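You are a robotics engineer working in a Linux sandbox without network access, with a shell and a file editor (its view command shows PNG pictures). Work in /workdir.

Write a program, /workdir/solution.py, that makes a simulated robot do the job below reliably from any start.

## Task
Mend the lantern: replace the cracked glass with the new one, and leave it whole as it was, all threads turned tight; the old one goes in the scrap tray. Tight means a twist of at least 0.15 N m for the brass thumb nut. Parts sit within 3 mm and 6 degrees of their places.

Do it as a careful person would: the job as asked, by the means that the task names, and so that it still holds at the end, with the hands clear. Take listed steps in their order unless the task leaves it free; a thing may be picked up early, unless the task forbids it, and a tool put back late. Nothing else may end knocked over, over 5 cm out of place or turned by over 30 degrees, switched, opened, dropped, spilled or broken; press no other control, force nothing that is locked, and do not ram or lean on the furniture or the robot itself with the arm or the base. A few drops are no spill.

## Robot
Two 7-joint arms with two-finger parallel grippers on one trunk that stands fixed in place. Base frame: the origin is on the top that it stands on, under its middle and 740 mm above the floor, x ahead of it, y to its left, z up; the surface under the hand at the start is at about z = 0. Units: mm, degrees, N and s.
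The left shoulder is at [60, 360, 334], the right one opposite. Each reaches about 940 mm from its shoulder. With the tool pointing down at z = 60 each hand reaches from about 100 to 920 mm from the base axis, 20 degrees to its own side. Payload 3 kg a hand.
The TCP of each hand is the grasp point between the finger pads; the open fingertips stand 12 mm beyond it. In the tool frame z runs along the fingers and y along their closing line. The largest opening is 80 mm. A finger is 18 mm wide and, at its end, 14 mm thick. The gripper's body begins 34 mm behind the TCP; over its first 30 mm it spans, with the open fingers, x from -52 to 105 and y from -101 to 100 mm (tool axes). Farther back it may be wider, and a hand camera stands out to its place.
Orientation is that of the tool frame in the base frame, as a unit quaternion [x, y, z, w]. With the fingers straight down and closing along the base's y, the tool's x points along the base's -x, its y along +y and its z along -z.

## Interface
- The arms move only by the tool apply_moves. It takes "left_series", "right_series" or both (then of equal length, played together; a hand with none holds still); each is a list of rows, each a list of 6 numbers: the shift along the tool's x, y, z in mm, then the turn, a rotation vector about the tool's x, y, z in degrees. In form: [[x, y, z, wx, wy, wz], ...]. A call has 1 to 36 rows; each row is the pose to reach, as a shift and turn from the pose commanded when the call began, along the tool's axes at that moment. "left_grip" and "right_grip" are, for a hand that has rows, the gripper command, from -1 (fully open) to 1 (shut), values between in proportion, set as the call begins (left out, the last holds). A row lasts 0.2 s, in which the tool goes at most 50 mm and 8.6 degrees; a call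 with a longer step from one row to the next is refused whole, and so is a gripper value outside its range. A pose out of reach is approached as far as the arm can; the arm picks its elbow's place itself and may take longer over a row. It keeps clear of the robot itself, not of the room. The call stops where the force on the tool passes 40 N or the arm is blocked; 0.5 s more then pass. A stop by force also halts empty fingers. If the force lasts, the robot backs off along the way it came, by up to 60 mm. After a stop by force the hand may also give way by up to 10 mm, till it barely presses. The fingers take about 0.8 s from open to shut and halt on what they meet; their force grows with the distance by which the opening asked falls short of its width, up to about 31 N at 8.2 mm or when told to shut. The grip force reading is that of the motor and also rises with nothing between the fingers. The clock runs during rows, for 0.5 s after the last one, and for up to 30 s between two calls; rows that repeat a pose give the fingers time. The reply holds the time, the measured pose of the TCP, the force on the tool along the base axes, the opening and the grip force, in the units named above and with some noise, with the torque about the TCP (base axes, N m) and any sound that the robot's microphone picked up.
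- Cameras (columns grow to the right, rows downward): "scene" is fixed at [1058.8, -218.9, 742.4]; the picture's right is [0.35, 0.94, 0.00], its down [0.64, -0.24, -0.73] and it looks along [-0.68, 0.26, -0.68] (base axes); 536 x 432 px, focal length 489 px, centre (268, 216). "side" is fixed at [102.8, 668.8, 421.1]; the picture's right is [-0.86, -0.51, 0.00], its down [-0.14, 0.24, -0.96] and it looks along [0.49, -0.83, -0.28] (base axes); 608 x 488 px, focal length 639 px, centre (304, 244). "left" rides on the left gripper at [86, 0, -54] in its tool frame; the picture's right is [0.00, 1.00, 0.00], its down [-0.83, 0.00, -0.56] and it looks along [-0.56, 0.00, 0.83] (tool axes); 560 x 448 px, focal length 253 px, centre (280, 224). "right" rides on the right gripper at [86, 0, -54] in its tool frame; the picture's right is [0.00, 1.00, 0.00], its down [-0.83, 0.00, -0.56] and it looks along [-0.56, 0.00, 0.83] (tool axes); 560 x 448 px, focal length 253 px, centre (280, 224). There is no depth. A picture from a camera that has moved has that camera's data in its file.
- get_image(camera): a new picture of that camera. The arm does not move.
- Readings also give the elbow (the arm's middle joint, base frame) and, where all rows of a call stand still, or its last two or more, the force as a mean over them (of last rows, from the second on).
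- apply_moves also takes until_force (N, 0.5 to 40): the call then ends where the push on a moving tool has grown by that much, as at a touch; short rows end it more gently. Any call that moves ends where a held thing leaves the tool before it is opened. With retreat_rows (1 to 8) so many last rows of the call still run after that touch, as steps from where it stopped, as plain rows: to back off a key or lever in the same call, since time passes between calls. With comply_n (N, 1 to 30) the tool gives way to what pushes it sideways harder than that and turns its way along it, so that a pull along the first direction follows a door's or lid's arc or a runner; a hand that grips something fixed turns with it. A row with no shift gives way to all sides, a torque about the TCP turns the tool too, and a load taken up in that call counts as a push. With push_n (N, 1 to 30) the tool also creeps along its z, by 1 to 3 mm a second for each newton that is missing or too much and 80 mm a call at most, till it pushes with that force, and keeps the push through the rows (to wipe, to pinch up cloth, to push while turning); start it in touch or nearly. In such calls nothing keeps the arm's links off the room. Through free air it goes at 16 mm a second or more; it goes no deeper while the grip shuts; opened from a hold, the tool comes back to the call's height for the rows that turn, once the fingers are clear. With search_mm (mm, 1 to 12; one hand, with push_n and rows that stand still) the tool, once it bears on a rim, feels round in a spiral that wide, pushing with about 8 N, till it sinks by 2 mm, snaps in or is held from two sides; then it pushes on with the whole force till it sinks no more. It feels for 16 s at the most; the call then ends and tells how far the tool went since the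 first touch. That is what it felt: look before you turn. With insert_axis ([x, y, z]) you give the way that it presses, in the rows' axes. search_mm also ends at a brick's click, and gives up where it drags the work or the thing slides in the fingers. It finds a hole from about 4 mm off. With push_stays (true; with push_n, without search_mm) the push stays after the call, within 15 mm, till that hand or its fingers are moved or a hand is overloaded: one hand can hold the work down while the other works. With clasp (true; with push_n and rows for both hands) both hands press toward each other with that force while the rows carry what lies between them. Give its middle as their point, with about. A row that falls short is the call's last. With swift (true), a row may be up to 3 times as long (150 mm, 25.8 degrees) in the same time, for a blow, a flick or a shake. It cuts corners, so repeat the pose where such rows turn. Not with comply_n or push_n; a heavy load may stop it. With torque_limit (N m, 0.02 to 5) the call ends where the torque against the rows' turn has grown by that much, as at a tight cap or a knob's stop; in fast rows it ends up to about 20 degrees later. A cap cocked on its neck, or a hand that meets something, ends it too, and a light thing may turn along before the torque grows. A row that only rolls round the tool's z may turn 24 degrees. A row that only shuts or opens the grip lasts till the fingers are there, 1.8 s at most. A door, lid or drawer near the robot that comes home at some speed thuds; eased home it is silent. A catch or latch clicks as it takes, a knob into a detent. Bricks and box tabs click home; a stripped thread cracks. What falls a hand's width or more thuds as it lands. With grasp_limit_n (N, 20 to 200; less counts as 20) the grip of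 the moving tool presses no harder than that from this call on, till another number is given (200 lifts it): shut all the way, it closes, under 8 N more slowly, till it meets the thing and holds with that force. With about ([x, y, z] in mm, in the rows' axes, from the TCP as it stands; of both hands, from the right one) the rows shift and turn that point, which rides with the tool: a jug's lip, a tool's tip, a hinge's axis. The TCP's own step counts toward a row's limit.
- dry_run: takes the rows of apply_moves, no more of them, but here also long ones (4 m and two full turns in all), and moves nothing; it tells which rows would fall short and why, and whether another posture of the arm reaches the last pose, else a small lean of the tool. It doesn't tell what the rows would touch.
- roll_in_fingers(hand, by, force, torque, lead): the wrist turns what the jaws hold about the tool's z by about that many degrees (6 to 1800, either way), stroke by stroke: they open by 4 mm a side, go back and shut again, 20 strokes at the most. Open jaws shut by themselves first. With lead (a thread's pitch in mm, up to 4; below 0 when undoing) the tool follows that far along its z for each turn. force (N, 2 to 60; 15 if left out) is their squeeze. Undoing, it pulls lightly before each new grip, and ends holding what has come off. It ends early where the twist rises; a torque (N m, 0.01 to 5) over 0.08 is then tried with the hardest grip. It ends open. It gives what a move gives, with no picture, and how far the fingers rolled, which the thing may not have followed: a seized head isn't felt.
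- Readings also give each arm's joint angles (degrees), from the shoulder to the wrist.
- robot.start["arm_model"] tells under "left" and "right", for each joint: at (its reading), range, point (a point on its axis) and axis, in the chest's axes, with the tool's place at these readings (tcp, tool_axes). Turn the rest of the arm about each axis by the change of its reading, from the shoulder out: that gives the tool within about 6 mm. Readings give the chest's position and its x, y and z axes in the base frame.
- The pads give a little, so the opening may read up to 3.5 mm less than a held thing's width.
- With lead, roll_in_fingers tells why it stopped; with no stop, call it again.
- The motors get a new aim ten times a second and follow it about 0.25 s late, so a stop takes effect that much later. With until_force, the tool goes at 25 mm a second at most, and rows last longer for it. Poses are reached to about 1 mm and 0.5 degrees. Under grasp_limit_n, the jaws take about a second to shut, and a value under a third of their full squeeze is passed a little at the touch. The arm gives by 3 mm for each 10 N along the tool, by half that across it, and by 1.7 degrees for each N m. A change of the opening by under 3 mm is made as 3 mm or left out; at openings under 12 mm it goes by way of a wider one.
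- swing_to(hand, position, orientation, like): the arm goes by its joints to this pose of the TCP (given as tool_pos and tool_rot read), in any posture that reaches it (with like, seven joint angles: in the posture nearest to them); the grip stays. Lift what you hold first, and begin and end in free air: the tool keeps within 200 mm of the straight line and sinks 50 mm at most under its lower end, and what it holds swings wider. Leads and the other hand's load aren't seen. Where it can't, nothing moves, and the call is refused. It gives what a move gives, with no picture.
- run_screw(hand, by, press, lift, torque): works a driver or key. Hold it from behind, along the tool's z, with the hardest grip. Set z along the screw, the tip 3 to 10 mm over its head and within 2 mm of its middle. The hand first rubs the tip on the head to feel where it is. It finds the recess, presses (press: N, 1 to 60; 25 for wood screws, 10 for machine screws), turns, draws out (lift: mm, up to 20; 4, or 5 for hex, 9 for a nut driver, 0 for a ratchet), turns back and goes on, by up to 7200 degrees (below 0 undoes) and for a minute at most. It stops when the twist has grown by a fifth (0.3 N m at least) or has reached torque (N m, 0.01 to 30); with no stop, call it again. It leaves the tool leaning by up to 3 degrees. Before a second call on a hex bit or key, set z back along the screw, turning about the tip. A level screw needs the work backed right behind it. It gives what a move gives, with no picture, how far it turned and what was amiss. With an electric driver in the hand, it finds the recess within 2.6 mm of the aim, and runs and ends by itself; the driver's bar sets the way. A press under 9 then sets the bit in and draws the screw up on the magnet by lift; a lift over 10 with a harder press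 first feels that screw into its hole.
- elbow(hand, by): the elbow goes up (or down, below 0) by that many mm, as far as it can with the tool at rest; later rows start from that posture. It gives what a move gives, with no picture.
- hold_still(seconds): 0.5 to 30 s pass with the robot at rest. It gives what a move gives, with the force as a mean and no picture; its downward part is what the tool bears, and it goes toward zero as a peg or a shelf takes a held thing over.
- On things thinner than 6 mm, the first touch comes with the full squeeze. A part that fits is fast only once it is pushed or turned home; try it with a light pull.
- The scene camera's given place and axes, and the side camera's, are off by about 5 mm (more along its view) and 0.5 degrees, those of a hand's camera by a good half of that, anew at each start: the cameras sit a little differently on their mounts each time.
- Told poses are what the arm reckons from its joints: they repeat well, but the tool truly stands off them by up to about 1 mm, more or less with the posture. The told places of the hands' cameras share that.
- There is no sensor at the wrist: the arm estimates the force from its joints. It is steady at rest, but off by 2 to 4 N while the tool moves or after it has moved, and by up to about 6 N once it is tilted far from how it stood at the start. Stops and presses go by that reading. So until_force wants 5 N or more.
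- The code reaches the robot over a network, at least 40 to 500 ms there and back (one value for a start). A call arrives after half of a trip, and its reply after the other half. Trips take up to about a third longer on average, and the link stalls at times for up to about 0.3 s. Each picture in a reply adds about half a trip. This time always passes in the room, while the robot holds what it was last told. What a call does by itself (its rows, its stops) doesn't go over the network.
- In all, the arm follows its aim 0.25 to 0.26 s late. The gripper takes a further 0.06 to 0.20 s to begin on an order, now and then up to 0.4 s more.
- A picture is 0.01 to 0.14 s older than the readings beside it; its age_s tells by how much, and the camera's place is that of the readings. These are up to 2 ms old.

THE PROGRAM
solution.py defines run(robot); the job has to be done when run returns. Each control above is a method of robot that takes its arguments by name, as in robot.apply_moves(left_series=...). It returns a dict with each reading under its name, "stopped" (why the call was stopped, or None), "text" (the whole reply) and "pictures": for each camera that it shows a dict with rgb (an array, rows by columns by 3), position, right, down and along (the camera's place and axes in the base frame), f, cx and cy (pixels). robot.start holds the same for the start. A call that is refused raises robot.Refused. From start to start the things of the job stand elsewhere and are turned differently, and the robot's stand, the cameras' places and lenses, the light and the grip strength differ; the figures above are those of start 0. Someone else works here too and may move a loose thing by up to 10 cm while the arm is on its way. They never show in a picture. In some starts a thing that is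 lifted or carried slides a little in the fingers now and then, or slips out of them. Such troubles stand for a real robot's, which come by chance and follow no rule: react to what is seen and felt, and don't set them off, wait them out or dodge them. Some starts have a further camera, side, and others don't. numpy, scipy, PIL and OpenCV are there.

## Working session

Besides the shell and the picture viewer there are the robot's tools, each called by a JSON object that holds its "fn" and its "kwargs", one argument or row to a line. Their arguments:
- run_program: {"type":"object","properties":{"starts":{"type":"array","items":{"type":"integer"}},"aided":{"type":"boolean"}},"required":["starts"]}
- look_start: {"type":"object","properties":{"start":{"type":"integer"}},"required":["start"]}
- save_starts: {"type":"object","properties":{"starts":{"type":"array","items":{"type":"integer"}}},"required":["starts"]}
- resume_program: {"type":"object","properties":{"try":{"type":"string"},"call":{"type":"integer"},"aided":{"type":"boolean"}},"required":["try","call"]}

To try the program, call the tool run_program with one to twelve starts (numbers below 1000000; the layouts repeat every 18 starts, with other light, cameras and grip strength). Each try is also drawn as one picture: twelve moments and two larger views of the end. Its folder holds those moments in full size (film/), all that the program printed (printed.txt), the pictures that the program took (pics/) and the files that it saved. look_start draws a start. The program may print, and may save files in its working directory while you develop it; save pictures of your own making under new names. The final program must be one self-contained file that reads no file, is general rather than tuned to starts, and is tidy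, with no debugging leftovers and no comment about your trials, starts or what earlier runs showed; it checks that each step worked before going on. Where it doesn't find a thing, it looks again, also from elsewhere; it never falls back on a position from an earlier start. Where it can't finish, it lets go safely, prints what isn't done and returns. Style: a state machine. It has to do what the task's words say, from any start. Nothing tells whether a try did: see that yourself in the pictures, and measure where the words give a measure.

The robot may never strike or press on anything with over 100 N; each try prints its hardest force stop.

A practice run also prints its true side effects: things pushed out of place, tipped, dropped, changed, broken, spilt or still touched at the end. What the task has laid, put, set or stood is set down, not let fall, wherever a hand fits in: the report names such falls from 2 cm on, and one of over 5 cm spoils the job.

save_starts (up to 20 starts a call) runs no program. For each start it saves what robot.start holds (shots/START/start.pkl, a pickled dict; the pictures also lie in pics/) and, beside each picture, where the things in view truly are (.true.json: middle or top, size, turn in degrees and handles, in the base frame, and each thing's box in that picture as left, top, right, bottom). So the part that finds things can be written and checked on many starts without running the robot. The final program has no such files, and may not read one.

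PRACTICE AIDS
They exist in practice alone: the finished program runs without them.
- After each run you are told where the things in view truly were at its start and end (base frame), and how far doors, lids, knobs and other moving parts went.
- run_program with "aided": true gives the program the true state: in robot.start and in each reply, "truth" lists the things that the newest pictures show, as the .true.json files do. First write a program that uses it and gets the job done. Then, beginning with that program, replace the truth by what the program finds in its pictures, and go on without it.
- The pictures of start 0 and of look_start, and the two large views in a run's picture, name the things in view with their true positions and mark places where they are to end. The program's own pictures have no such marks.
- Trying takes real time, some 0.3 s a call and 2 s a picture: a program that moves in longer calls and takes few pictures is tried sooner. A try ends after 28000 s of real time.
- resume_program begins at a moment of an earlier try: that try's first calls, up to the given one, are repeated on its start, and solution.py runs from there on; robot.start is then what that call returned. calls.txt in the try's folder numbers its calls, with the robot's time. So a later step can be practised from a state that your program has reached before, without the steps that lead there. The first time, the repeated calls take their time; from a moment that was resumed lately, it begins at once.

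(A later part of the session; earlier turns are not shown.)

{"fn": "run_program", "kwargs": {
  "starts": [79,97,115,71,60,63,64,66,67,68,69,70],
  "aided": true
}}

```text
start 79: the program ran to its end; ended at 695 s after 753 calls; force stops 0; side effects: none; picture: runs/026_start79/film.png
truly, at the start (base frame, mm): glass middle [23.0, 198.0, 55.0], turned -44.0 degrees; lantern roof middle [247.0, 318.0, 161.0], turned -135.0 degrees; brass thumb nut middle [286.0, 357.0, 137.0], turned -135.0 degrees; brass thumb nut middle [209.0, 279.0, 137.0], turned -135.0 degrees; cracked glass middle [247.0, 318.0, 73.0], turned -135.0 degrees; lantern scrap top [337.0, 510.0, 4.0], turned -150.0 degrees; leaflet middle [470.0, 137.0, 133.0], turned -149.0 degrees; scrap tray middle [337.0, 510.0, 18.0], turned -150.0 degrees; lantern foot middle [247.0, 318.0, 71.0], turned -135.0 degrees
truly, at the end (base frame, mm): glass middle [379.0, 278.0, 55.0], turned -63.0 degrees; lantern roof middle [188.0, -10.0, 33.0], turned 147.0 degrees; brass thumb nut middle [181.0, 168.0, 6.0], turned 150.0 degrees; brass thumb nut middle [272.0, -119.0, 6.0], turned -5.0 degrees; cracked glass middle [336.0, 512.0, 59.0], turned 147.0 degrees; lantern scrap top [337.0, 510.0, 4.0], turned -150.0 degrees; leaflet middle [470.0, 137.0, 133.0], turned -149.0 degrees; lantern foot middle [247.0, 314.0, 71.0], turned -134.0 degrees; scrap tray middle [337.0, 510.0, 18.0], turned -150.0 degrees
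PUT_ASIDE: the nut left the fingers
SEAT_GLASS: swing_to was refused: it found no way there; nothing moved
SEAT_GLASS: swing_to was refused: it found no way there; nothing moved
SEAT_GLASS: swing_to was refused: it found no way there; nothing moved
SEAT_GLASS: swing_to was refused: it found no way there; nothing moved
SEAT_GLASS: swing_to was refused: it found no way there; nothing moved
SEAT_GLASS: swing_to was refused: it found no way there; nothing moved
SEAT_GLASS: swing_to was refused: it found no way there; nothing moved
Not done: the new glass is not in its place; the roof is not in its place; the nut is not tight; the nut is not tight.

start 97: the program ran to its end; ended at 1544 s after 1339 calls; force stops 0; side effects: none; picture: runs/026_start97/film.png
truly, at the start (base frame, mm): glass middle [23.0, 198.0, 55.0], turned -44.0 degrees; lantern roof middle [247.0, 318.0, 161.0], turned -135.0 degrees; brass thumb nut middle [286.0, 357.0, 137.0], turned -135.0 degrees; brass thumb nut middle [209.0, 279.0, 137.0], turned -135.0 degrees; cracked glass middle [247.0, 318.0, 73.0], turned -135.0 degrees; lantern scrap top [337.0, 510.0, 4.0], turned -150.0 degrees; leaflet middle [470.0, 137.0, 133.0], turned -149.0 degrees; scrap tray middle [337.0, 510.0, 18.0], turned -150.0 degrees; lantern foot middle [247.0, 318.0, 71.0], turned -135.0 degrees
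truly, at the end (base frame, mm): glass middle [245.0, 320.0, 73.0], turned -52.0 degrees; lantern roof middle [244.0, 321.0, 161.0], turned -133.0 degrees; brass thumb nut middle [281.0, 361.0, 137.0], turned 100.0 degrees; brass thumb nut middle [206.0, 281.0, 137.0], turned -37.0 degrees; cracked glass middle [329.0, 507.0, 59.0], turned -108.0 degrees; lantern scrap top [337.0, 510.0, 4.0], turned -150.0 degrees; leaflet middle [470.0, 137.0, 133.0], turned -149.0 degrees; scrap tray middle [337.0, 510.0, 18.0], turned -150.0 degrees
The lantern is mended, and the cracked glass is in the tray.

start 115: the program ran to its end; ended at 795 s after 717 calls; force stops 0; side effects: none; picture: runs/026_start115/film.png
truly, at the start (base frame, mm): glass middle [23.0, 198.0, 55.0], turned -44.0 degrees; lantern roof middle [247.0, 318.0, 161.0], turned -135.0 degrees; brass thumb nut middle [286.0, 357.0, 137.0], turned -135.0 degrees; brass thumb nut middle [209.0, 279.0, 137.0], turned -135.0 degrees; cracked glass middle [247.0, 318.0, 73.0], turned -135.0 degrees; lantern scrap top [337.0, 510.0, 4.0], turned -150.0 degrees; leaflet middle [470.0, 137.0, 133.0], turned -149.0 degrees; scrap tray middle [337.0, 510.0, 18.0], turned -150.0 degrees; lantern foot middle [247.0, 318.0, 71.0], turned -135.0 degrees
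truly, at the end (base frame, mm): glass middle [247.0, 317.0, 73.0], turned -10.0 degrees; lantern roof middle [246.0, 317.0, 161.0], turned -135.0 degrees; brass thumb nut middle [278.0, -24.0, 6.0], turned -97.0 degrees; brass thumb nut middle [187.0, 186.0, 6.0], turned 18.0 degrees; cracked glass middle [349.0, 507.0, 59.0], turned -51.0 degrees; lantern scrap top [337.0, 510.0, 4.0], turned -150.0 degrees; leaflet middle [470.0, 137.0, 133.0], turned -149.0 degrees
PUT_ASIDE: the nut left the fingers
SEAT_GLASS: swing_to was refused: it found no way there; nothing moved
PICK_UP: the right arm did not get there: out of reach
PICK_UP: the nut does not stand where it should
PICK_UP: the right arm finds no way
PICK_UP: the left arm finds no way
PICK_UP: the right arm finds no way
PICK_UP: the right arm finds no way
PICK_UP: the left arm finds no way
PICK_UP: the right arm finds no way
Not done: the nut is not tight; the nut is not tight.

start 71: the program ran to its end; ended at 1229 s after 926 calls; force stops 0; side effects: none; picture: runs/026_start71/film.png
truly, at the start (base frame, mm): glass middle [194.0, 44.0, 55.0], turned 175.0 degrees; lantern roof middle [318.0, -35.0, 161.0], turned 135.0 degrees; brass thumb nut middle [357.0, -74.0, 137.0], turned 135.0 degrees; brass thumb nut middle [279.0, 4.0, 137.0], turned 135.0 degrees; cracked glass middle [318.0, -35.0, 73.0], turned 135.0 degrees; lantern scrap top [451.0, -172.0, 4.0], turned 154.0 degrees; scrap tray middle [451.0, -172.0, 18.0], turned 154.0 degrees; leaflet middle [234.0, -270.0, 133.0], turned 136.0 degrees
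truly, at the end (base frame, mm): glass middle [310.0, -45.0, 73.0], turned -18.0 degrees; lantern roof middle [311.0, -45.0, 161.0], turned 136.0 degrees; brass thumb nut middle [350.0, -84.0, 137.0], turned -4.0 degrees; brass thumb nut middle [272.0, -7.0, 137.0], turned 64.0 degrees; cracked glass middle [456.0, -178.0, 59.0], turned 40.0 degrees; lantern scrap top [451.0, -172.0, 4.0], turned 154.0 degrees; leaflet middle [234.0, -270.0, 133.0], turned 136.0 degrees; scrap tray middle [451.0, -172.0, 18.0], turned 154.0 degrees
SEAT_GLASS: the new glass left the fingers
The lantern is mended, and the cracked glass is in the tray.

start 60: the program ran to its end; ended at 1392 s after 915 calls; force stops 0; side effects: none; picture: runs/026_start60/film.png
truly, at the start (base frame, mm): glass middle [328.0, 70.0, 55.0], turned 119.0 degrees; lantern roof middle [460.0, -35.0, 161.0], turned 135.0 degrees; brass thumb nut middle [499.0, -74.0, 137.0], turned 135.0 degrees; brass thumb nut middle [421.0, 4.0, 137.0], turned 135.0 degrees; cracked glass middle [460.0, -35.0, 73.0], turned 135.0 degrees; lantern scrap top [641.0, -92.0, 4.0], turned 140.0 degrees; leaflet middle [344.0, -286.0, 133.0], turned 150.0 degrees; lantern foot middle [460.0, -35.0, 71.0], turned 135.0 degrees; scrap tray middle [641.0, -92.0, 18.0], turned 140.0 degrees
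truly, at the end (base frame, mm): glass middle [460.0, -39.0, 73.0], turned -170.0 degrees; lantern roof middle [461.0, -39.0, 161.0], turned 142.0 degrees; brass thumb nut middle [504.0, -72.0, 137.0], turned -85.0 degrees; brass thumb nut middle [417.0, -5.0, 137.0], turned 87.0 degrees; cracked glass middle [637.0, -90.0, 59.0], turned 14.0 degrees; lantern scrap top [641.0, -92.0, 4.0], turned 140.0 degrees; leaflet middle [344.0, -286.0, 133.0], turned 150.0 degrees
PUT_ASIDE: the roof left the fingers
SCRAP: the cracked glass left the fingers
SET_NUT: the nut left the fingers
The lantern is mended, and the cracked glass is in the tray.

start 63: the program ran to its end; ended at 1296 s after 845 calls; force stops 0; side effects: none; picture: runs/026_start63/film.png
truly, at the start (base frame, mm): glass middle [373.0, 139.0, 55.0], turned 82.0 degrees; lantern roof middle [460.0, -106.0, 161.0], turned 135.0 degrees; brass thumb nut middle [498.0, -145.0, 137.0], turned 135.0 degrees; brass thumb nut middle [421.0, -67.0, 137.0], turned 135.0 degrees; cracked glass middle [460.0, -106.0, 73.0], turned 135.0 degrees; lantern scrap top [659.0, -253.0, 4.0], turned 120.0 degrees; leaflet middle [232.0, -231.0, 133.0], turned 135.0 degrees; lantern foot middle [460.0, -106.0, 71.0], turned 135.0 degrees; scrap tray middle [659.0, -253.0, 18.0], turned 120.0 degrees
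truly, at the end (base frame, mm): glass middle [459.0, -110.0, 73.0], turned -42.0 degrees; lantern roof middle [459.0, -109.0, 161.0], turned 142.0 degrees; brass thumb nut middle [502.0, -144.0, 137.0], turned -67.0 degrees; brass thumb nut middle [416.0, -75.0, 137.0], turned -19.0 degrees; cracked glass middle [653.0, -258.0, 59.0], turned 24.0 degrees; lantern scrap top [659.0, -253.0, 4.0], turned 120.0 degrees
SEAT_GLASS: the new glass left the fingers
The lantern is mended, and the cracked glass is in the tray.

start 64: the program ran to its end; ended at 1586 s after 1026 calls; force stops 0; side effects: none; picture: runs/026_start64/film.png
truly, at the start (base frame, mm): glass middle [456.0, 156.0, 55.0], turned -150.0 degrees; lantern roof middle [460.0, -35.0, 161.0], turned 135.0 degrees; brass thumb nut middle [498.0, -74.0, 137.0], turned 135.0 degrees; brass thumb nut middle [421.0, 3.0, 137.0], turned 135.0 degrees; cracked glass middle [460.0, -35.0, 73.0], turned 135.0 degrees; lantern scrap top [617.0, -183.0, 4.0], turned 104.0 degrees; lantern foot middle [460.0, -35.0, 71.0], turned 135.0 degrees; scrap tray middle [617.0, -183.0, 18.0], turned 104.0 degrees
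truly, at the end (base frame, mm): glass middle [459.0, -43.0, 73.0], turned 61.0 degrees; lantern roof middle [459.0, -43.0, 161.0], turned 136.0 degrees; brass thumb nut middle [498.0, -82.0, 137.0], turned -26.0 degrees; brass thumb nut middle [420.0, -5.0, 137.0], turned -120.0 degrees; cracked glass middle [611.0, -189.0, 59.0], turned 19.0 degrees; lantern scrap top [617.0, -183.0, 4.0], turned 104.0 degrees; lantern foot middle [459.0, -44.0, 71.0], turned 136.0 degrees
SEAT_GLASS: the new glass left the fingers
PUT_ASIDE: the right arm did not get there: stopped in row 26 (right hand): the arm was blocked (forearm on something outside); the commanded pose is now the measured one
PUT_ASIDE: the right arm did not get there: out of reach
SET_NUT: the nut left the fingers
The lantern is mended, and the cracked glass is in the tray.

start 66: the program ran to its end; ended at 1580 s after 897 calls; force stops 0; side effects: none; picture: runs/026_start66/film.png
truly, at the start (base frame, mm): glass middle [396.0, 155.0, 55.0], turned -115.0 degrees; lantern roof middle [389.0, -35.0, 161.0], turned 135.0 degrees; brass thumb nut middle [428.0, -74.0, 137.0], turned 135.0 degrees; brass thumb nut middle [350.0, 3.0, 137.0], turned 135.0 degrees; cracked glass middle [389.0, -35.0, 73.0], turned 135.0 degrees; lantern scrap top [603.0, -77.0, 4.0], turned 125.0 degrees; leaflet middle [210.0, -202.0, 133.0], turned 147.0 degrees; lantern foot middle [389.0, -35.0, 71.0], turned 135.0 degrees; scrap tray middle [603.0, -77.0, 18.0], turned 125.0 degrees
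truly, at the end (base frame, mm): glass middle [379.0, -37.0, 73.0], turned -162.0 degrees; lantern roof middle [379.0, -37.0, 161.0], turned 140.0 degrees; brass thumb nut middle [509.0, -122.0, 6.0], turned -115.0 degrees; brass thumb nut middle [337.0, -2.0, 137.0], turned 156.0 degrees; cracked glass middle [602.0, -81.0, 59.0], turned 29.0 degrees; lantern scrap top [603.0, -77.0, 4.0], turned 125.0 degrees; scrap tray middle [603.0, -77.0, 18.0], turned 125.0 degrees; lantern foot middle [380.0, -37.0, 71.0], turned 140.0 degrees; leaflet middle [210.0, -202.0, 133.0], turned 147.0 degrees
SEAT_GLASS: the new glass left the fingers
PUT_ASIDE: the new glass does not stand where it should
SET_NUT: the nut left the fingers
PICK_UP: the right arm finds no way
PICK_UP: the right arm finds no way
PICK_UP: the left arm finds no way
PICK_UP: the right arm finds no way
PICK_UP: the right arm finds no way
PICK_UP: the left arm finds no way
PICK_UP: the right arm finds no way
Not done: the nut is not tight.

start 67: the program ran to its end; ended at 1321 s after 890 calls; force stops 0; side effects: none; picture: runs/026_start67/film.png
truly, at the start (base frame, mm): glass middle [343.0, 17.0, 55.0], turned -150.0 degrees; lantern roof middle [460.0, -106.0, 161.0], turned 135.0 degrees; brass thumb nut middle [498.0, -145.0, 137.0], turned 135.0 degrees; brass thumb nut middle [421.0, -67.0, 137.0], turned 135.0 degrees; cracked glass middle [460.0, -106.0, 73.0], turned 135.0 degrees; lantern scrap top [611.0, -290.0, 4.0], turned 106.0 degrees; leaflet middle [323.0, -333.0, 133.0], turned 133.0 degrees; scrap tray middle [611.0, -290.0, 18.0], turned 106.0 degrees
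truly, at the end (base frame, mm): glass middle [451.0, -106.0, 73.0], turned -43.0 degrees; lantern roof middle [452.0, -106.0, 161.0], turned 139.0 degrees; brass thumb nut middle [493.0, -141.0, 137.0], turned -112.0 degrees; brass thumb nut middle [409.0, -70.0, 137.0], turned -57.0 degrees; cracked glass middle [606.0, -296.0, 59.0], turned 9.0 degrees; lantern scrap top [611.0, -290.0, 4.0], turned 106.0 degrees; leaflet middle [323.0, -333.0, 133.0], turned 133.0 degrees; lantern foot middle [451.0, -106.0, 71.0], turned 139.0 degrees
SEAT_GLASS: the new glass left the fingers
The lantern is mended, and the cracked glass is in the tray.

start 68: the program ran to its end; ended at 1392 s after 1038 calls; force stops 0; side effects: none; picture: runs/026_start68/film.png
truly, at the start (base frame, mm): glass middle [319.0, 72.0, 55.0], turned 102.0 degrees; lantern roof middle [389.0, -35.0, 161.0], turned 135.0 degrees; brass thumb nut middle [428.0, -74.0, 137.0], turned 135.0 degrees; brass thumb nut middle [350.0, 4.0, 137.0], turned 135.0 degrees; cracked glass middle [389.0, -35.0, 73.0], turned 135.0 degrees; lantern scrap top [635.0, -96.0, 4.0], turned 128.0 degrees; leaflet middle [240.0, -212.0, 133.0], turned 146.0 degrees; scrap tray middle [635.0, -96.0, 18.0], turned 128.0 degrees; lantern foot middle [389.0, -35.0, 71.0], turned 135.0 degrees
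truly, at the end (base frame, mm): glass middle [388.0, -39.0, 73.0], turned -162.0 degrees; lantern roof middle [388.0, -38.0, 161.0], turned 144.0 degrees; brass thumb nut middle [433.0, -71.0, 137.0], turned 80.0 degrees; brass thumb nut middle [344.0, -7.0, 137.0], turned 165.0 degrees; cracked glass middle [632.0, -104.0, 59.0], turned 107.0 degrees; lantern scrap top [635.0, -96.0, 4.0], turned 128.0 degrees; leaflet middle [240.0, -212.0, 133.0], turned 146.0 degrees; lantern foot middle [388.0, -39.0, 71.0], turned 144.0 degrees
SCRAP: the cracked glass left the fingers
The lantern is mended, and the cracked glass is in the tray.

start 69: the program ran to its end; ended at 894 s after 572 calls; force stops 0; side effects: none; picture: runs/026_start69/film.png
truly, at the start (base frame, mm): glass middle [445.0, 69.0, 55.0], turned -163.0 degrees; lantern roof middle [460.0, -106.0, 161.0], turned 135.0 degrees; brass thumb nut middle [498.0, -145.0, 137.0], turned 135.0 degrees; brass thumb nut middle [421.0, -67.0, 137.0], turned 135.0 degrees; cracked glass middle [460.0, -106.0, 73.0], turned 135.0 degrees; lantern scrap top [628.0, -291.0, 4.0], turned 147.0 degrees; leaflet middle [369.0, -372.0, 133.0], turned 126.0 degrees; lantern foot middle [460.0, -106.0, 71.0], turned 135.0 degrees; scrap tray middle [628.0, -291.0, 18.0], turned 147.0 degrees
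truly, at the end (base frame, mm): glass middle [455.0, -107.0, 73.0], turned 83.0 degrees; lantern roof middle [490.0, -33.0, 77.0], turned 160.0 degrees; brass thumb nut middle [623.0, -59.0, 6.0], turned -178.0 degrees; brass thumb nut middle [660.0, -141.0, 6.0], turned -32.0 degrees; cracked glass middle [618.0, -293.0, 59.0], turned 8.0 degrees; lantern scrap top [628.0, -291.0, 4.0], turned 147.0 degrees; lantern foot middle [455.0, -106.0, 71.0], turned 139.0 degrees; leaflet middle [369.0, -372.0, 133.0], turned 126.0 degrees; scrap tray middle [628.0, -291.0, 18.0], turned 147.0 degrees
SEAT_GLASS: the new glass left the fingers
SEAT_ROOF: the roof left the fingers
PICK_UP: the right arm finds no way
PICK_UP: the right arm finds no way
PICK_UP: the left arm finds no way
PICK_UP: the right arm finds no way
PICK_UP: the right arm finds no way
PICK_UP: the left arm finds no way
PICK_UP: the right arm finds no way
Not done: the roof is not in its place; the nut is not tight; the nut is not tight.

start 70: the program ran to its end; ended at 1329 s after 799 calls; force stops 0; side effects: none; picture: runs/026_start70/film.png
truly, at the start (base frame, mm): glass middle [363.0, 68.0, 55.0], turned -171.0 degrees; lantern roof middle [460.0, -35.0, 161.0], turned 135.0 degrees; brass thumb nut middle [498.0, -74.0, 137.0], turned 135.0 degrees; brass thumb nut middle [421.0, 3.0, 137.0], turned 135.0 degrees; cracked glass middle [460.0, -35.0, 73.0], turned 135.0 degrees; lantern scrap top [611.0, -198.0, 4.0], turned 164.0 degrees; lantern foot middle [460.0, -35.0, 71.0], turned 135.0 degrees; leaflet middle [229.0, -167.0, 133.0], turned 142.0 degrees; scrap tray middle [611.0, -198.0, 18.0], turned 164.0 degrees
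truly, at the end (base frame, mm): glass middle [461.0, -39.0, 73.0], turned -105.0 degrees; lantern roof middle [461.0, -40.0, 161.0], turned 134.0 degrees; brass thumb nut middle [500.0, -79.0, 137.0], turned -92.0 degrees; brass thumb nut middle [423.0, 0.0, 137.0], turned 129.0 degrees; cracked glass middle [606.0, -196.0, 59.0], turned 31.0 degrees; lantern scrap top [611.0, -198.0, 4.0], turned 164.0 degrees
The lantern is mended, and the cracked glass is in the tray.
```

```bash
cd /workdir; ls; ls dev; wc -l dev/p*.py
```

```text
dev
pics
runs
shots
solution.py
start0
v
ba.py
build.py
cov.py
e1.py
e10.py
e2.py
e3.py
e4.py
e5.py
e6.py
e7.py
e8.py
e9.py
e9lib.py
ed.py
f.sh
geo.py
lg.py
lint.py
mont.py
mp.py
nt.py
p0_head.py
p1_view.py
p2_find.py
p3_arm.py
p4_place.py
p5_job.py
p9_dev.py
sh.py
sn.py
t1.py
t2.py
t3.py
t4.py
vw.py
x1.py
x2.py
x3.py
x4.py
xlib.py
   128 dev/p0_head.py
   304 dev/p1_view.py
   241 dev/p2_find.py
   291 dev/p3_arm.py
   396 dev/p4_place.py
   590 dev/p5_job.py
   123 dev/p9_dev.py
  2073 total
```

```bash
cd /workdir; cat dev/p0_head.py dev/p3_arm.py
```

```text
"""Mend the lantern: nuts off, roof off, old glass to the tray, new glass in, roof on, nuts tight.

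Lengths are in mm and angles in degrees, in the base frame unless said otherwise.  The "yaw" of a
hand that points down is the direction in which its camera looks.
"""
import copy
import re
from collections import Counter, namedtuple
from enum import Enum

import cv2
import numpy as np
from scipy import ndimage
from scipy.spatial.transform import Rotation

# The parts.  A part's own frame has its origin in the middle of its underside.
FOOT_R, FOOT_EDGE, FOOT_H = 70.8, 10.0, 18.0
SEAT_R, SEAT_TOP, CANDLE_R, CANDLE_TOP = 33.0, 26.0, 18.0, 76.0
ROD_OFFSET, ROD_R, COLLAR_R, COLLAR_TOP, THREAD_TOP, ROD_TOP = 55.0, 3.0, 7.8, 128.0, 137.0, 142.0
ROOF_R, ROOF_T, ROOF_HOLE_R, CHIMNEY_R, CHIMNEY_TOP, ROOF_H = 70.8, 3.0, 4.1, 14.0, 47.0, 65.0
NUT_R, NUT_H, NUT_HOLE_R = 12.6, 12.0, 3.1
NUT_SEAT = COLLAR_TOP + ROOF_T
GLASS_R, GLASS_BORE_R, GLASS_H, GLASS_BANDS = 28.0, 24.3, 110.0, ((15.0, 20.0), (91.4, 96.4))
TRAY_SIZE, TRAY_FLOOR, TRAY_H = (150.0, 130.0), 4.0, 35.0
LEAFLET_SIZE = (420.0, 148.0, 265.0)
MAST = ((0.0, 0.0, 20.0), (-140.0, 0.0, 750.0), 45.0)

UP = np.array([0.0, 0.0, 1.0])


# ---------------------------------------------------------------------------------- geometry

def wrap(angle):
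    return (angle + 180.0) % 360.0 - 180.0


def heading(angle):
    """Level unit vector(s) at the given angle(s)."""
    a = np.radians(angle)
    return np.stack([np.cos(a), np.sin(a), np.zeros_like(a)], -1)


def bearing(vector):
    return np.degrees(np.arctan2(vector[..., 1], vector[..., 0]))


def length(vector):
    return np.linalg.norm(vector, axis=-1)


def unit(vector):
    return vector / np.maximum(length(vector), 1e-9)[..., None]


def dot(first, second):
    return (first * second).sum(-1, keepdims=True)


def at_height(point, z):
    return np.array([point[0], point[1], z], float)


def turn(rotation_vector):
    return Rotation.from_rotvec(rotation_vector, degrees=True).as_matrix()


def ring(radius, z, count, centre=(0.0, 0.0)):
    return at_height(centre, z) + radius * heading(np.arange(count) * 360.0 / count)


def grid(centre, reach, step):
    """Points of a level square grid about a centre."""
    ticks = np.arange(-reach, reach + step / 2, step)
    x, y = np.meshgrid(ticks + centre[0], ticks + centre[1], indexing="ij")
    return np.stack([x.ravel(), y.ravel(), np.zeros(x.size)], -1)


class Pose:
    """A place and an orientation."""

    def __init__(self, place, axes=None):
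        self.place = np.array(place, float)
        self.axes = np.eye(3) if axes is None else np.array(axes, float)

    @staticmethod
    def upright(place, yaw=0.0):
        return Pose(place, turn(yaw * UP))

    @staticmethod
    def tipped(place, axis):
        """The pose whose z is tipped over onto an axis."""
        return Pose(place, turn(np.degrees(np.arccos(np.clip(axis[2], -1, 1))) * unit(np.cross(UP, axis))))

    @staticmethod
    def downward(place, yaw, lean=0.0):
        """The pose of a hand that points down.  A lean over 0 raises its camera."""
        return Pose(place, turn(yaw * UP) @ np.diag([-1.0, 1.0, -1.0]) @ turn((0, lean, 0)))

    def __call__(self, points):
        return np.asarray(points) @ self.axes.T + self.place

    def __mul__(self, other):
        return Pose(self(other.place), self.axes @ other.axes)

    def inverse(self):
        return Pose(-self.place @ self.axes, self.axes.T)

    def shifted(self, by):
        return Pose(self.place + by, self.axes)

    def raised(self, by):
        return self.shifted(by * UP)

    def backed(self, by):
        return self.shifted(-by * self.axes[:, 2])

    def turned(self, rotation_vector):
        """Turned about its own axes."""
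        return Pose(self.place, self.axes @ turn(rotation_vector))

    @property
    def yaw(self):
        return float(bearing(self.axes[:, 1]) - 90.0)

    @property
    def tilt(self):
        return float(np.degrees(np.arccos(np.clip(self.axes[2, 2], -1, 1))))



# ---------------------------------------------------------------------------------- clearance

# What stands in the room: a rectangle widened by a radius, whose top rises from front to back.
Block = namedtuple("Block", "pose half_x half_y radius front back bottom", defaults=[0.0])


def post(place, radius, top, bottom=0.0):
    return Block(Pose.upright(at_height(place, 0)), 0.0, 0.0, radius, top, top, bottom)


def wall(start, end, radius, top):
    return Block(Pose.upright(at_height((start + end) / 2, 0), bearing(end - start)), length(end - start) / 2, 0.0, radius, top, top)


def level_discs(places, radius):
    return np.c_[places, np.full(len(places), radius)][:, None]


def lowered(pose, discs):
    """Discs (x, y, z, radius) that lie across a pose's z, as level ones that reach as low."""
    sag = discs[:, 3:] * np.sin(np.radians(pose.tilt))
    return np.c_[pose(discs[:, :3]) - sag * UP, discs[:, 3]]


def lift_needed(discs, blocks, margin, under=False):
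    """How far level discs must rise to clear the blocks; below 0 where they do.  With under, they may pass beneath."""
    floor = np.full(discs.shape[:-1], -1000.0)
    reach = discs[..., 3] + margin
    for block in blocks:
        local = block.pose.inverse()(discs[..., :3])
        near = length((abs(local[..., :2]) - [block.half_x, block.half_y]).clip(0)) < block.radius + reach
        if under:
            near &= discs[..., 2] + 35.0 > block.bottom
        part = ((local[..., 1] + reach + block.half_y) / max(2 * block.half_y, 1.0)).clip(0, 1)
        floor = np.where(near, np.maximum(floor, block.front + (block.back - block.front) * part), floor)
    return (floor + 0.6 * margin - discs[..., 2]).max(-1)


# The hand as discs in the tool's frame: body, back, camera and wrist.
HAND = np.array([(x, y, -34, 18) for x in (-14, 14) for y in np.linspace(-84, 84, 8)]
                + [(-36, -10, -41, 16), (-36, 10, -41, 16), (48, 0, -34, 22), (68, 0, -34, 22), (85, 0, -34, 22), (80, 0, -70, 26)]
                + [(x, y, z, 26) for x in (-22, 22) for y in (-76, -25, 25, 76) for z in (-75, -120)] + [(0, 0, -165, 50)], float)


def fingers(opening):
    return np.array([(x, side * (opening / 2 + out), z, radius) for side in (-1, 1)
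                     for x, out, z, radius in ((-2.5, 7, 12, 7.5), (2.5, 7, 12, 7.5), (0, 17, -10, 14))])


def off_table(pose, opening):
    return lowered(pose, fingers(opening))[:, 2].min() > 1.5 and lowered(pose, HAND)[:, 2].min() > 8.0


# ---------------------------------------------------------------------------------- the arms

class Trouble(Exception):
    """A step did not work."""


class OutOfSight(Trouble):
    """The lantern or the tray has to be looked for again."""


def line(start, end, step, turn_step=7.5):
    """Poses along the straight way from a pose (left out) to another."""
    shift = end.place - start.place
    rotation = Rotation.from_matrix(end.axes @ start.axes.T).as_rotvec(degrees=True)
    count = int(max(length(shift) / step, length(rotation) / turn_step)) + 1
    return [Pose(start.place + t * shift, turn(t * rotation) @ start.axes) for t in np.arange(1, count + 1) / count]


class Arm:
    """One arm with its hand and camera.  The aim is the pose last commanded."""
    UPPER_ARM, FOREARM, WRIST_BACK, WRIST_UP = 326.6, 392.8, 88.0, 207.0
    MAX_ROWS, WIDE, MARGIN, SLIDE, CRUISE = 36, 80.0, 14.0, 9.0, 260.0
    DETOURS = ((0, 0), (-90, 0), (90, 0), (0, -90), (0, 90), (-180, 0), (0, -180), (0, 180))

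    def __init__(self, robot, readings, side):
        self.robot, self.readings, self.side = robot, readings, side
        self.outward = 1.0 if side == "left" else -1.0
        model = readings["arm_model"][side]
        self.shoulder = Pose(readings["chest position"], np.array(readings["chest axes"]).T)(model["point"][1])
        self.roll_range = model["range"][6]
        self.camera, self.aim, self.load, self.parked = Camera(), self.pose, None, None
        self.aside = self.polar(self.aim.place)[1] + 20 * self.outward

    def reading(self, name):
        return np.array(self.readings[f"{self.side}_{name}"], float)

    @property
    def pose(self):
        return Pose(self.reading("tool_pos"), Rotation.from_quat(self.reading("tool_rot")).as_matrix())

    @property
    def opening(self):
        return float(self.reading("grip_width"))

    def polar(self, place):
        """Distance and direction of a place from the shoulder, seen from above."""
        offset = at_height(place, 0) - at_height(self.shoulder, 0)
        return float(length(offset)), float(bearing(offset))

    def out_at(self, distance, direction, z):
        return at_height(self.shoulder + distance * heading(direction), z)

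    def kept_out(self, place):
        """A place, moved out from the shoulder so far that the elbow does not go back, where no camera sees the room."""
        distance, direction = self.polar(place)
        return self.out_at(max(distance, np.interp(place[2], (150, 240, 450), (320, 380, 450))), direction, place[2])

    def roll(self, pose):
        """About what the last joint reads at a pose."""
        middle = np.mean(self.roll_range)
        return middle + wrap(self.outward * (pose.yaw - self.polar(pose.place)[1]) - middle)

    def wrist(self, pose):
        return pose([0, 0, -self.WRIST_UP]) - self.WRIST_BACK * heading(self.polar(pose.place)[1])

    def spans(self, pose, slack=0.0):
        """Whether a pose lies in the arm's range, the rest of the robot left aside.  Poses on the way get some slack."""
        return (self.polar(pose.place)[0] > 270 - 2 * slack
                and 220 - slack < length(self.wrist(pose) - self.shoulder) < 700 + slack
                and self.roll_range[0] + 3 < self.roll(pose) < self.roll_range[1] - 3)

    def serves(self, place):
        return 290 < self.polar(place)[0] < 750

    def limbs(self, whole):
        """The arm's fixed column or all of it, as it hides things in pictures."""
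        foot, elbow, wrist = at_height(self.shoulder, 40), self.reading("elbow"), self.wrist(self.pose)
        limbs = [(foot - [30, 0, 0], foot, 95), (at_height(foot, 100), self.shoulder, 80)]
        if whole:
            limbs += [(self.shoulder, elbow, 80), (elbow, wrist, 70), (wrist, self.pose([0, 0, -60]), 90)]
        return limbs

    def discs(self, pose, opening, slide=0.0):
        """The underside of hand, forearm and load at a pose, if the load slides down by so much."""
        wrist = self.wrist(pose)
        span = length(self.shoulder - wrist)
        along = (self.shoulder - wrist) / span
        across = (UP - along * along[2]) / length(along[:2])
        cosine = np.clip((self.FOREARM ** 2 + span ** 2 - self.UPPER_ARM ** 2) / (2 * self.FOREARM * span), -1, 1)
        forearm, sideways = cosine * along + np.sqrt(1 - cosine ** 2) * across, np.cross(along, across)
        limb = [wrist + out * forearm + aside * sideways - 62 * UP
                for out in np.linspace(0, self.FOREARM, 6) for aside in ((-75, 0, 75) if out < 170 else (0,))]
        discs = [lowered(pose, np.r_[fingers(opening), HAND]), level_discs(limb, 55.0)[:, 0]]
        if self.load:
            discs.append(lowered((pose * self.load.held).raised(-slide), self.load.discs))
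        return np.concatenate(discs)

    def rows(self, poses):
        rows, last = [], np.zeros(3)
        for pose in poses:
            step = self.aim.inverse() * pose
            rotation = Rotation.from_matrix(step.axes).as_rotvec(degrees=True)
            other_way = rotation * (1 - 360.0 / max(length(rotation), 1e-9))
            last = min(rotation, other_way, key=lambda way: length(way - last))
            rows.append([round(float(value), 3) + 0.0 for value in np.r_[step.place, last]])
        return rows

    def call(self, control, **arguments):
        try:
            reply = getattr(self.robot, control)(**arguments)
        except self.robot.Refused as refusal:
            raise Trouble(f"{control} was refused: {refusal}") from refusal
        self.readings.update(reply)
        return reply

    def reaches(self, poses):
        """How many of the poses, one after the other, the robot itself finds in reach and clear of its body."""
        try:
            text = self.robot.dry_run(**{f"{self.side}_series": self.rows(poses)})["text"]
        except self.robot.Refused:
            return 0
        short = re.search(r"fall short: row (\d+)", text)
        return len(poses) if "every row is in reach" in text else int(short[1]) - 1 if short else 0

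    def play(self, poses, opening=None, **options):
        """Sends the tool through poses.  Tells whether a limit given in the options ended the move."""
        self.parked, feeling = None, bool(options)
        if opening is not None:
            options[f"{self.side}_grip"] = float(np.clip(1 - 2 * opening / self.WIDE, -1, 1))
        for first in range(0, len(poses), self.MAX_ROWS):
            batch = poses[first:first + self.MAX_ROWS]
            reply = self.call("apply_moves", **{f"{self.side}_series": self.rows(batch)}, **options)
            astray = length(self.pose.place - batch[-1].place) > 8.0
            self.aim = self.pose if reply["stopped"] or astray or "push_n" in options else batch[-1]
            slipped = "left the tool" in str(reply["stopped"])
            if self.load and (slipped or not self.load.fits(self.opening)):
                part, self.load = self.load, None
                part.lose(self.pose.place)
                raise Trouble(f"the {part.name} left the fingers")
            if reply["stopped"] and feeling and not slipped:
                return True
            if reply["stopped"] or (astray and not feeling):
                raise Trouble(f"the {self.side} arm did not get there: {reply['stopped'] or 'out of reach'}")
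        return False

    def grip(self, opening):
        self.play([self.aim], opening)

    def move(self, goal, step=25.0):
        self.play(line(self.aim, goal, step) + [goal])

    def settle(self, goal):
        """Moves to a pose in free air, and corrects for what the arm falls short."""
        for _ in range(3):
            self.aim = self.pose
            self.move(goal, 15.0)
            if length(self.pose.place - goal.place) < 0.35:
                break

    def feel_to(self, goal, step, force):
        """Moves to a pose unless it meets something, and tells whether it did."""
        return self.play(line(self.aim, goal, step), until_force=force)

    def feel(self, rise, step, force):
        return self.feel_to(self.aim.raised(rise), step, force)

    def rolled(self, yaw, step=23.5):
        """Poses that only roll the hand from its aim to a yaw."""
        angle = wrap(self.aim.yaw - yaw)
        count = int(abs(angle) / step) + 1
        return [self.aim.turned(angle * t * UP) for t in np.arange(1, count + 1) / count]

    def route(self, goal, blocks, opening, detour, rolling):
        """Poses from the aim to a goal: round the shoulder, and over the blocks with a margin.

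        The detour goes outward and sideways; rolling is the stretch of the way in which the hand rolls.
        A load is carried no higher than it has to be; an empty hand keeps over the height of loose parts if it can.
        """
        start, step = self.aim, 15.0 if self.load else 36.0
        (r0, a0), (r1, a1) = self.polar(start.place), self.polar(goal.place)
        roll = self.outward * (self.roll(goal) - self.roll(start))
        leans = [Rotation.from_matrix(Pose.downward(p.place, p.yaw).axes.T @ p.axes).as_rotvec(degrees=True)
                 for p in (start, goal)]
        way = np.hypot(abs(r1 - r0) + np.pi * abs(detour[0]), np.radians(abs(a1 - a0)) * max(r0, r1) + np.pi * abs(detour[1]))
        t = np.linspace(0, 1, int(max(way / step, (abs(a1 - a0 + roll) + length(leans[1] - leans[0])) / 8.0)) + 2)
        radii = r0 + t * (r1 - r0) + detour[0] * np.sin(np.pi * t)
        angles = a0 + t * (a1 - a0) + np.degrees(detour[1] / max(r0, r1)) * np.sin(np.pi * t)
        yaws = start.yaw + angles - a0 + roll * np.interp(t, rolling, (0, 1))
        z = np.clip(0.0 if self.load else self.CRUISE, *sorted([start.place[2], goal.place[2]]))
        poses = [Pose.downward(self.out_at(radius, angle, z), yaw).turned(lean)
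                 for radius, angle, yaw, lean in zip(radii, angles, yaws, np.linspace(*leans, len(t)))]
        discs = np.array([self.discs(pose, opening, self.SLIDE) for pose in poses])
        lifts = np.maximum(lift_needed(discs, blocks, self.MARGIN), 8.0 - discs[..., 2].min(-1))
        lifts = ndimage.maximum_filter1d(lifts.clip(0), 3)
        lifts = np.minimum(np.maximum.accumulate(lifts), np.maximum.accumulate(lifts[::-1])[::-1])
        path = [start]
        for pose in [pose.raised(lift) for pose, lift in zip(poses, lifts)] + [goal]:
            rise = pose.place[2] - path[-1].place[2]
            if abs(rise) > 10.0:
                corner = path[-1].raised(rise) if rise > 0 else pose.raised(-rise)
                path += line(path[-1], corner, 1.3 * step, 8.3) + [corner]
            path += line(path[-1], pose, 1.3 * step, 8.3)
        return path[1:] + [goal]

    def plan(self, poses, blocks, opening, cost):
        """The cheapest way to the first of some poses from which the others can be reached too, or None."""
        if not all(self.spans(pose) for pose in poses):
            return None
        far = length(poses[0].place[:2] - self.aim.place[:2]) > 80
        even = [(detour, (0, 1)) for detour in self.DETOURS[:None if far else 1]]
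        uneven = [(detour, rolling) for detour in self.DETOURS[:5] for rolling in ((0, 0.5), (0.5, 1))]
        for ways in (even, uneven):
            paths = [self.route(poses[0], blocks, opening, *way) for way in ways]
            for path in sorted((path for path in paths if all(self.spans(pose, 15.0) for pose in path[2:])), key=cost)[:4]:
                chosen = np.unique(np.linspace(0, len(path) - 1, self.MAX_ROWS - len(poses)).round().astype(int))
                reached = self.reaches([path[i] for i in chosen] + poses)
                if reached >= len(chosen) - 2:
                    return path if reached == len(chosen) + len(poses) else None
        return None

    def parkings(self, target):
        """Poses in which this arm leaves a place to the other, the best first.  The last is off to its side.

        For a place close by, it stands in line with it: the shoulder's bulges then do not point toward it.
        """
        distance, toward = self.polar(target)
        stands = [(angle, radius, z) for angle, radius, z in ((wrap(toward + 180), 600, 500), (toward, 500, 700))
                  if distance < 300 and -60 < self.outward * angle < 115]
        return [Pose.downward(self.out_at(radius, angle, z), angle) for angle, radius, z in stands + [(self.aside, 430, 400)]]

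    def park(self, pose):
        self.move(Pose(at_height(self.aim.place, max(self.aim.place[2], 380.0)), self.aim.axes), 36.0)
        posture = [float(-self.outward * pose.yaw), 0.0, 0.0, 100.0, 0.0, 70.0, 0.0]
        self.call("swing_to", hand=self.side, position=pose.place.tolist(),
                  orientation=Rotation.from_matrix(pose.axes).as_quat().tolist(), like=posture)
        self.aim, self.parked = self.pose, pose
```

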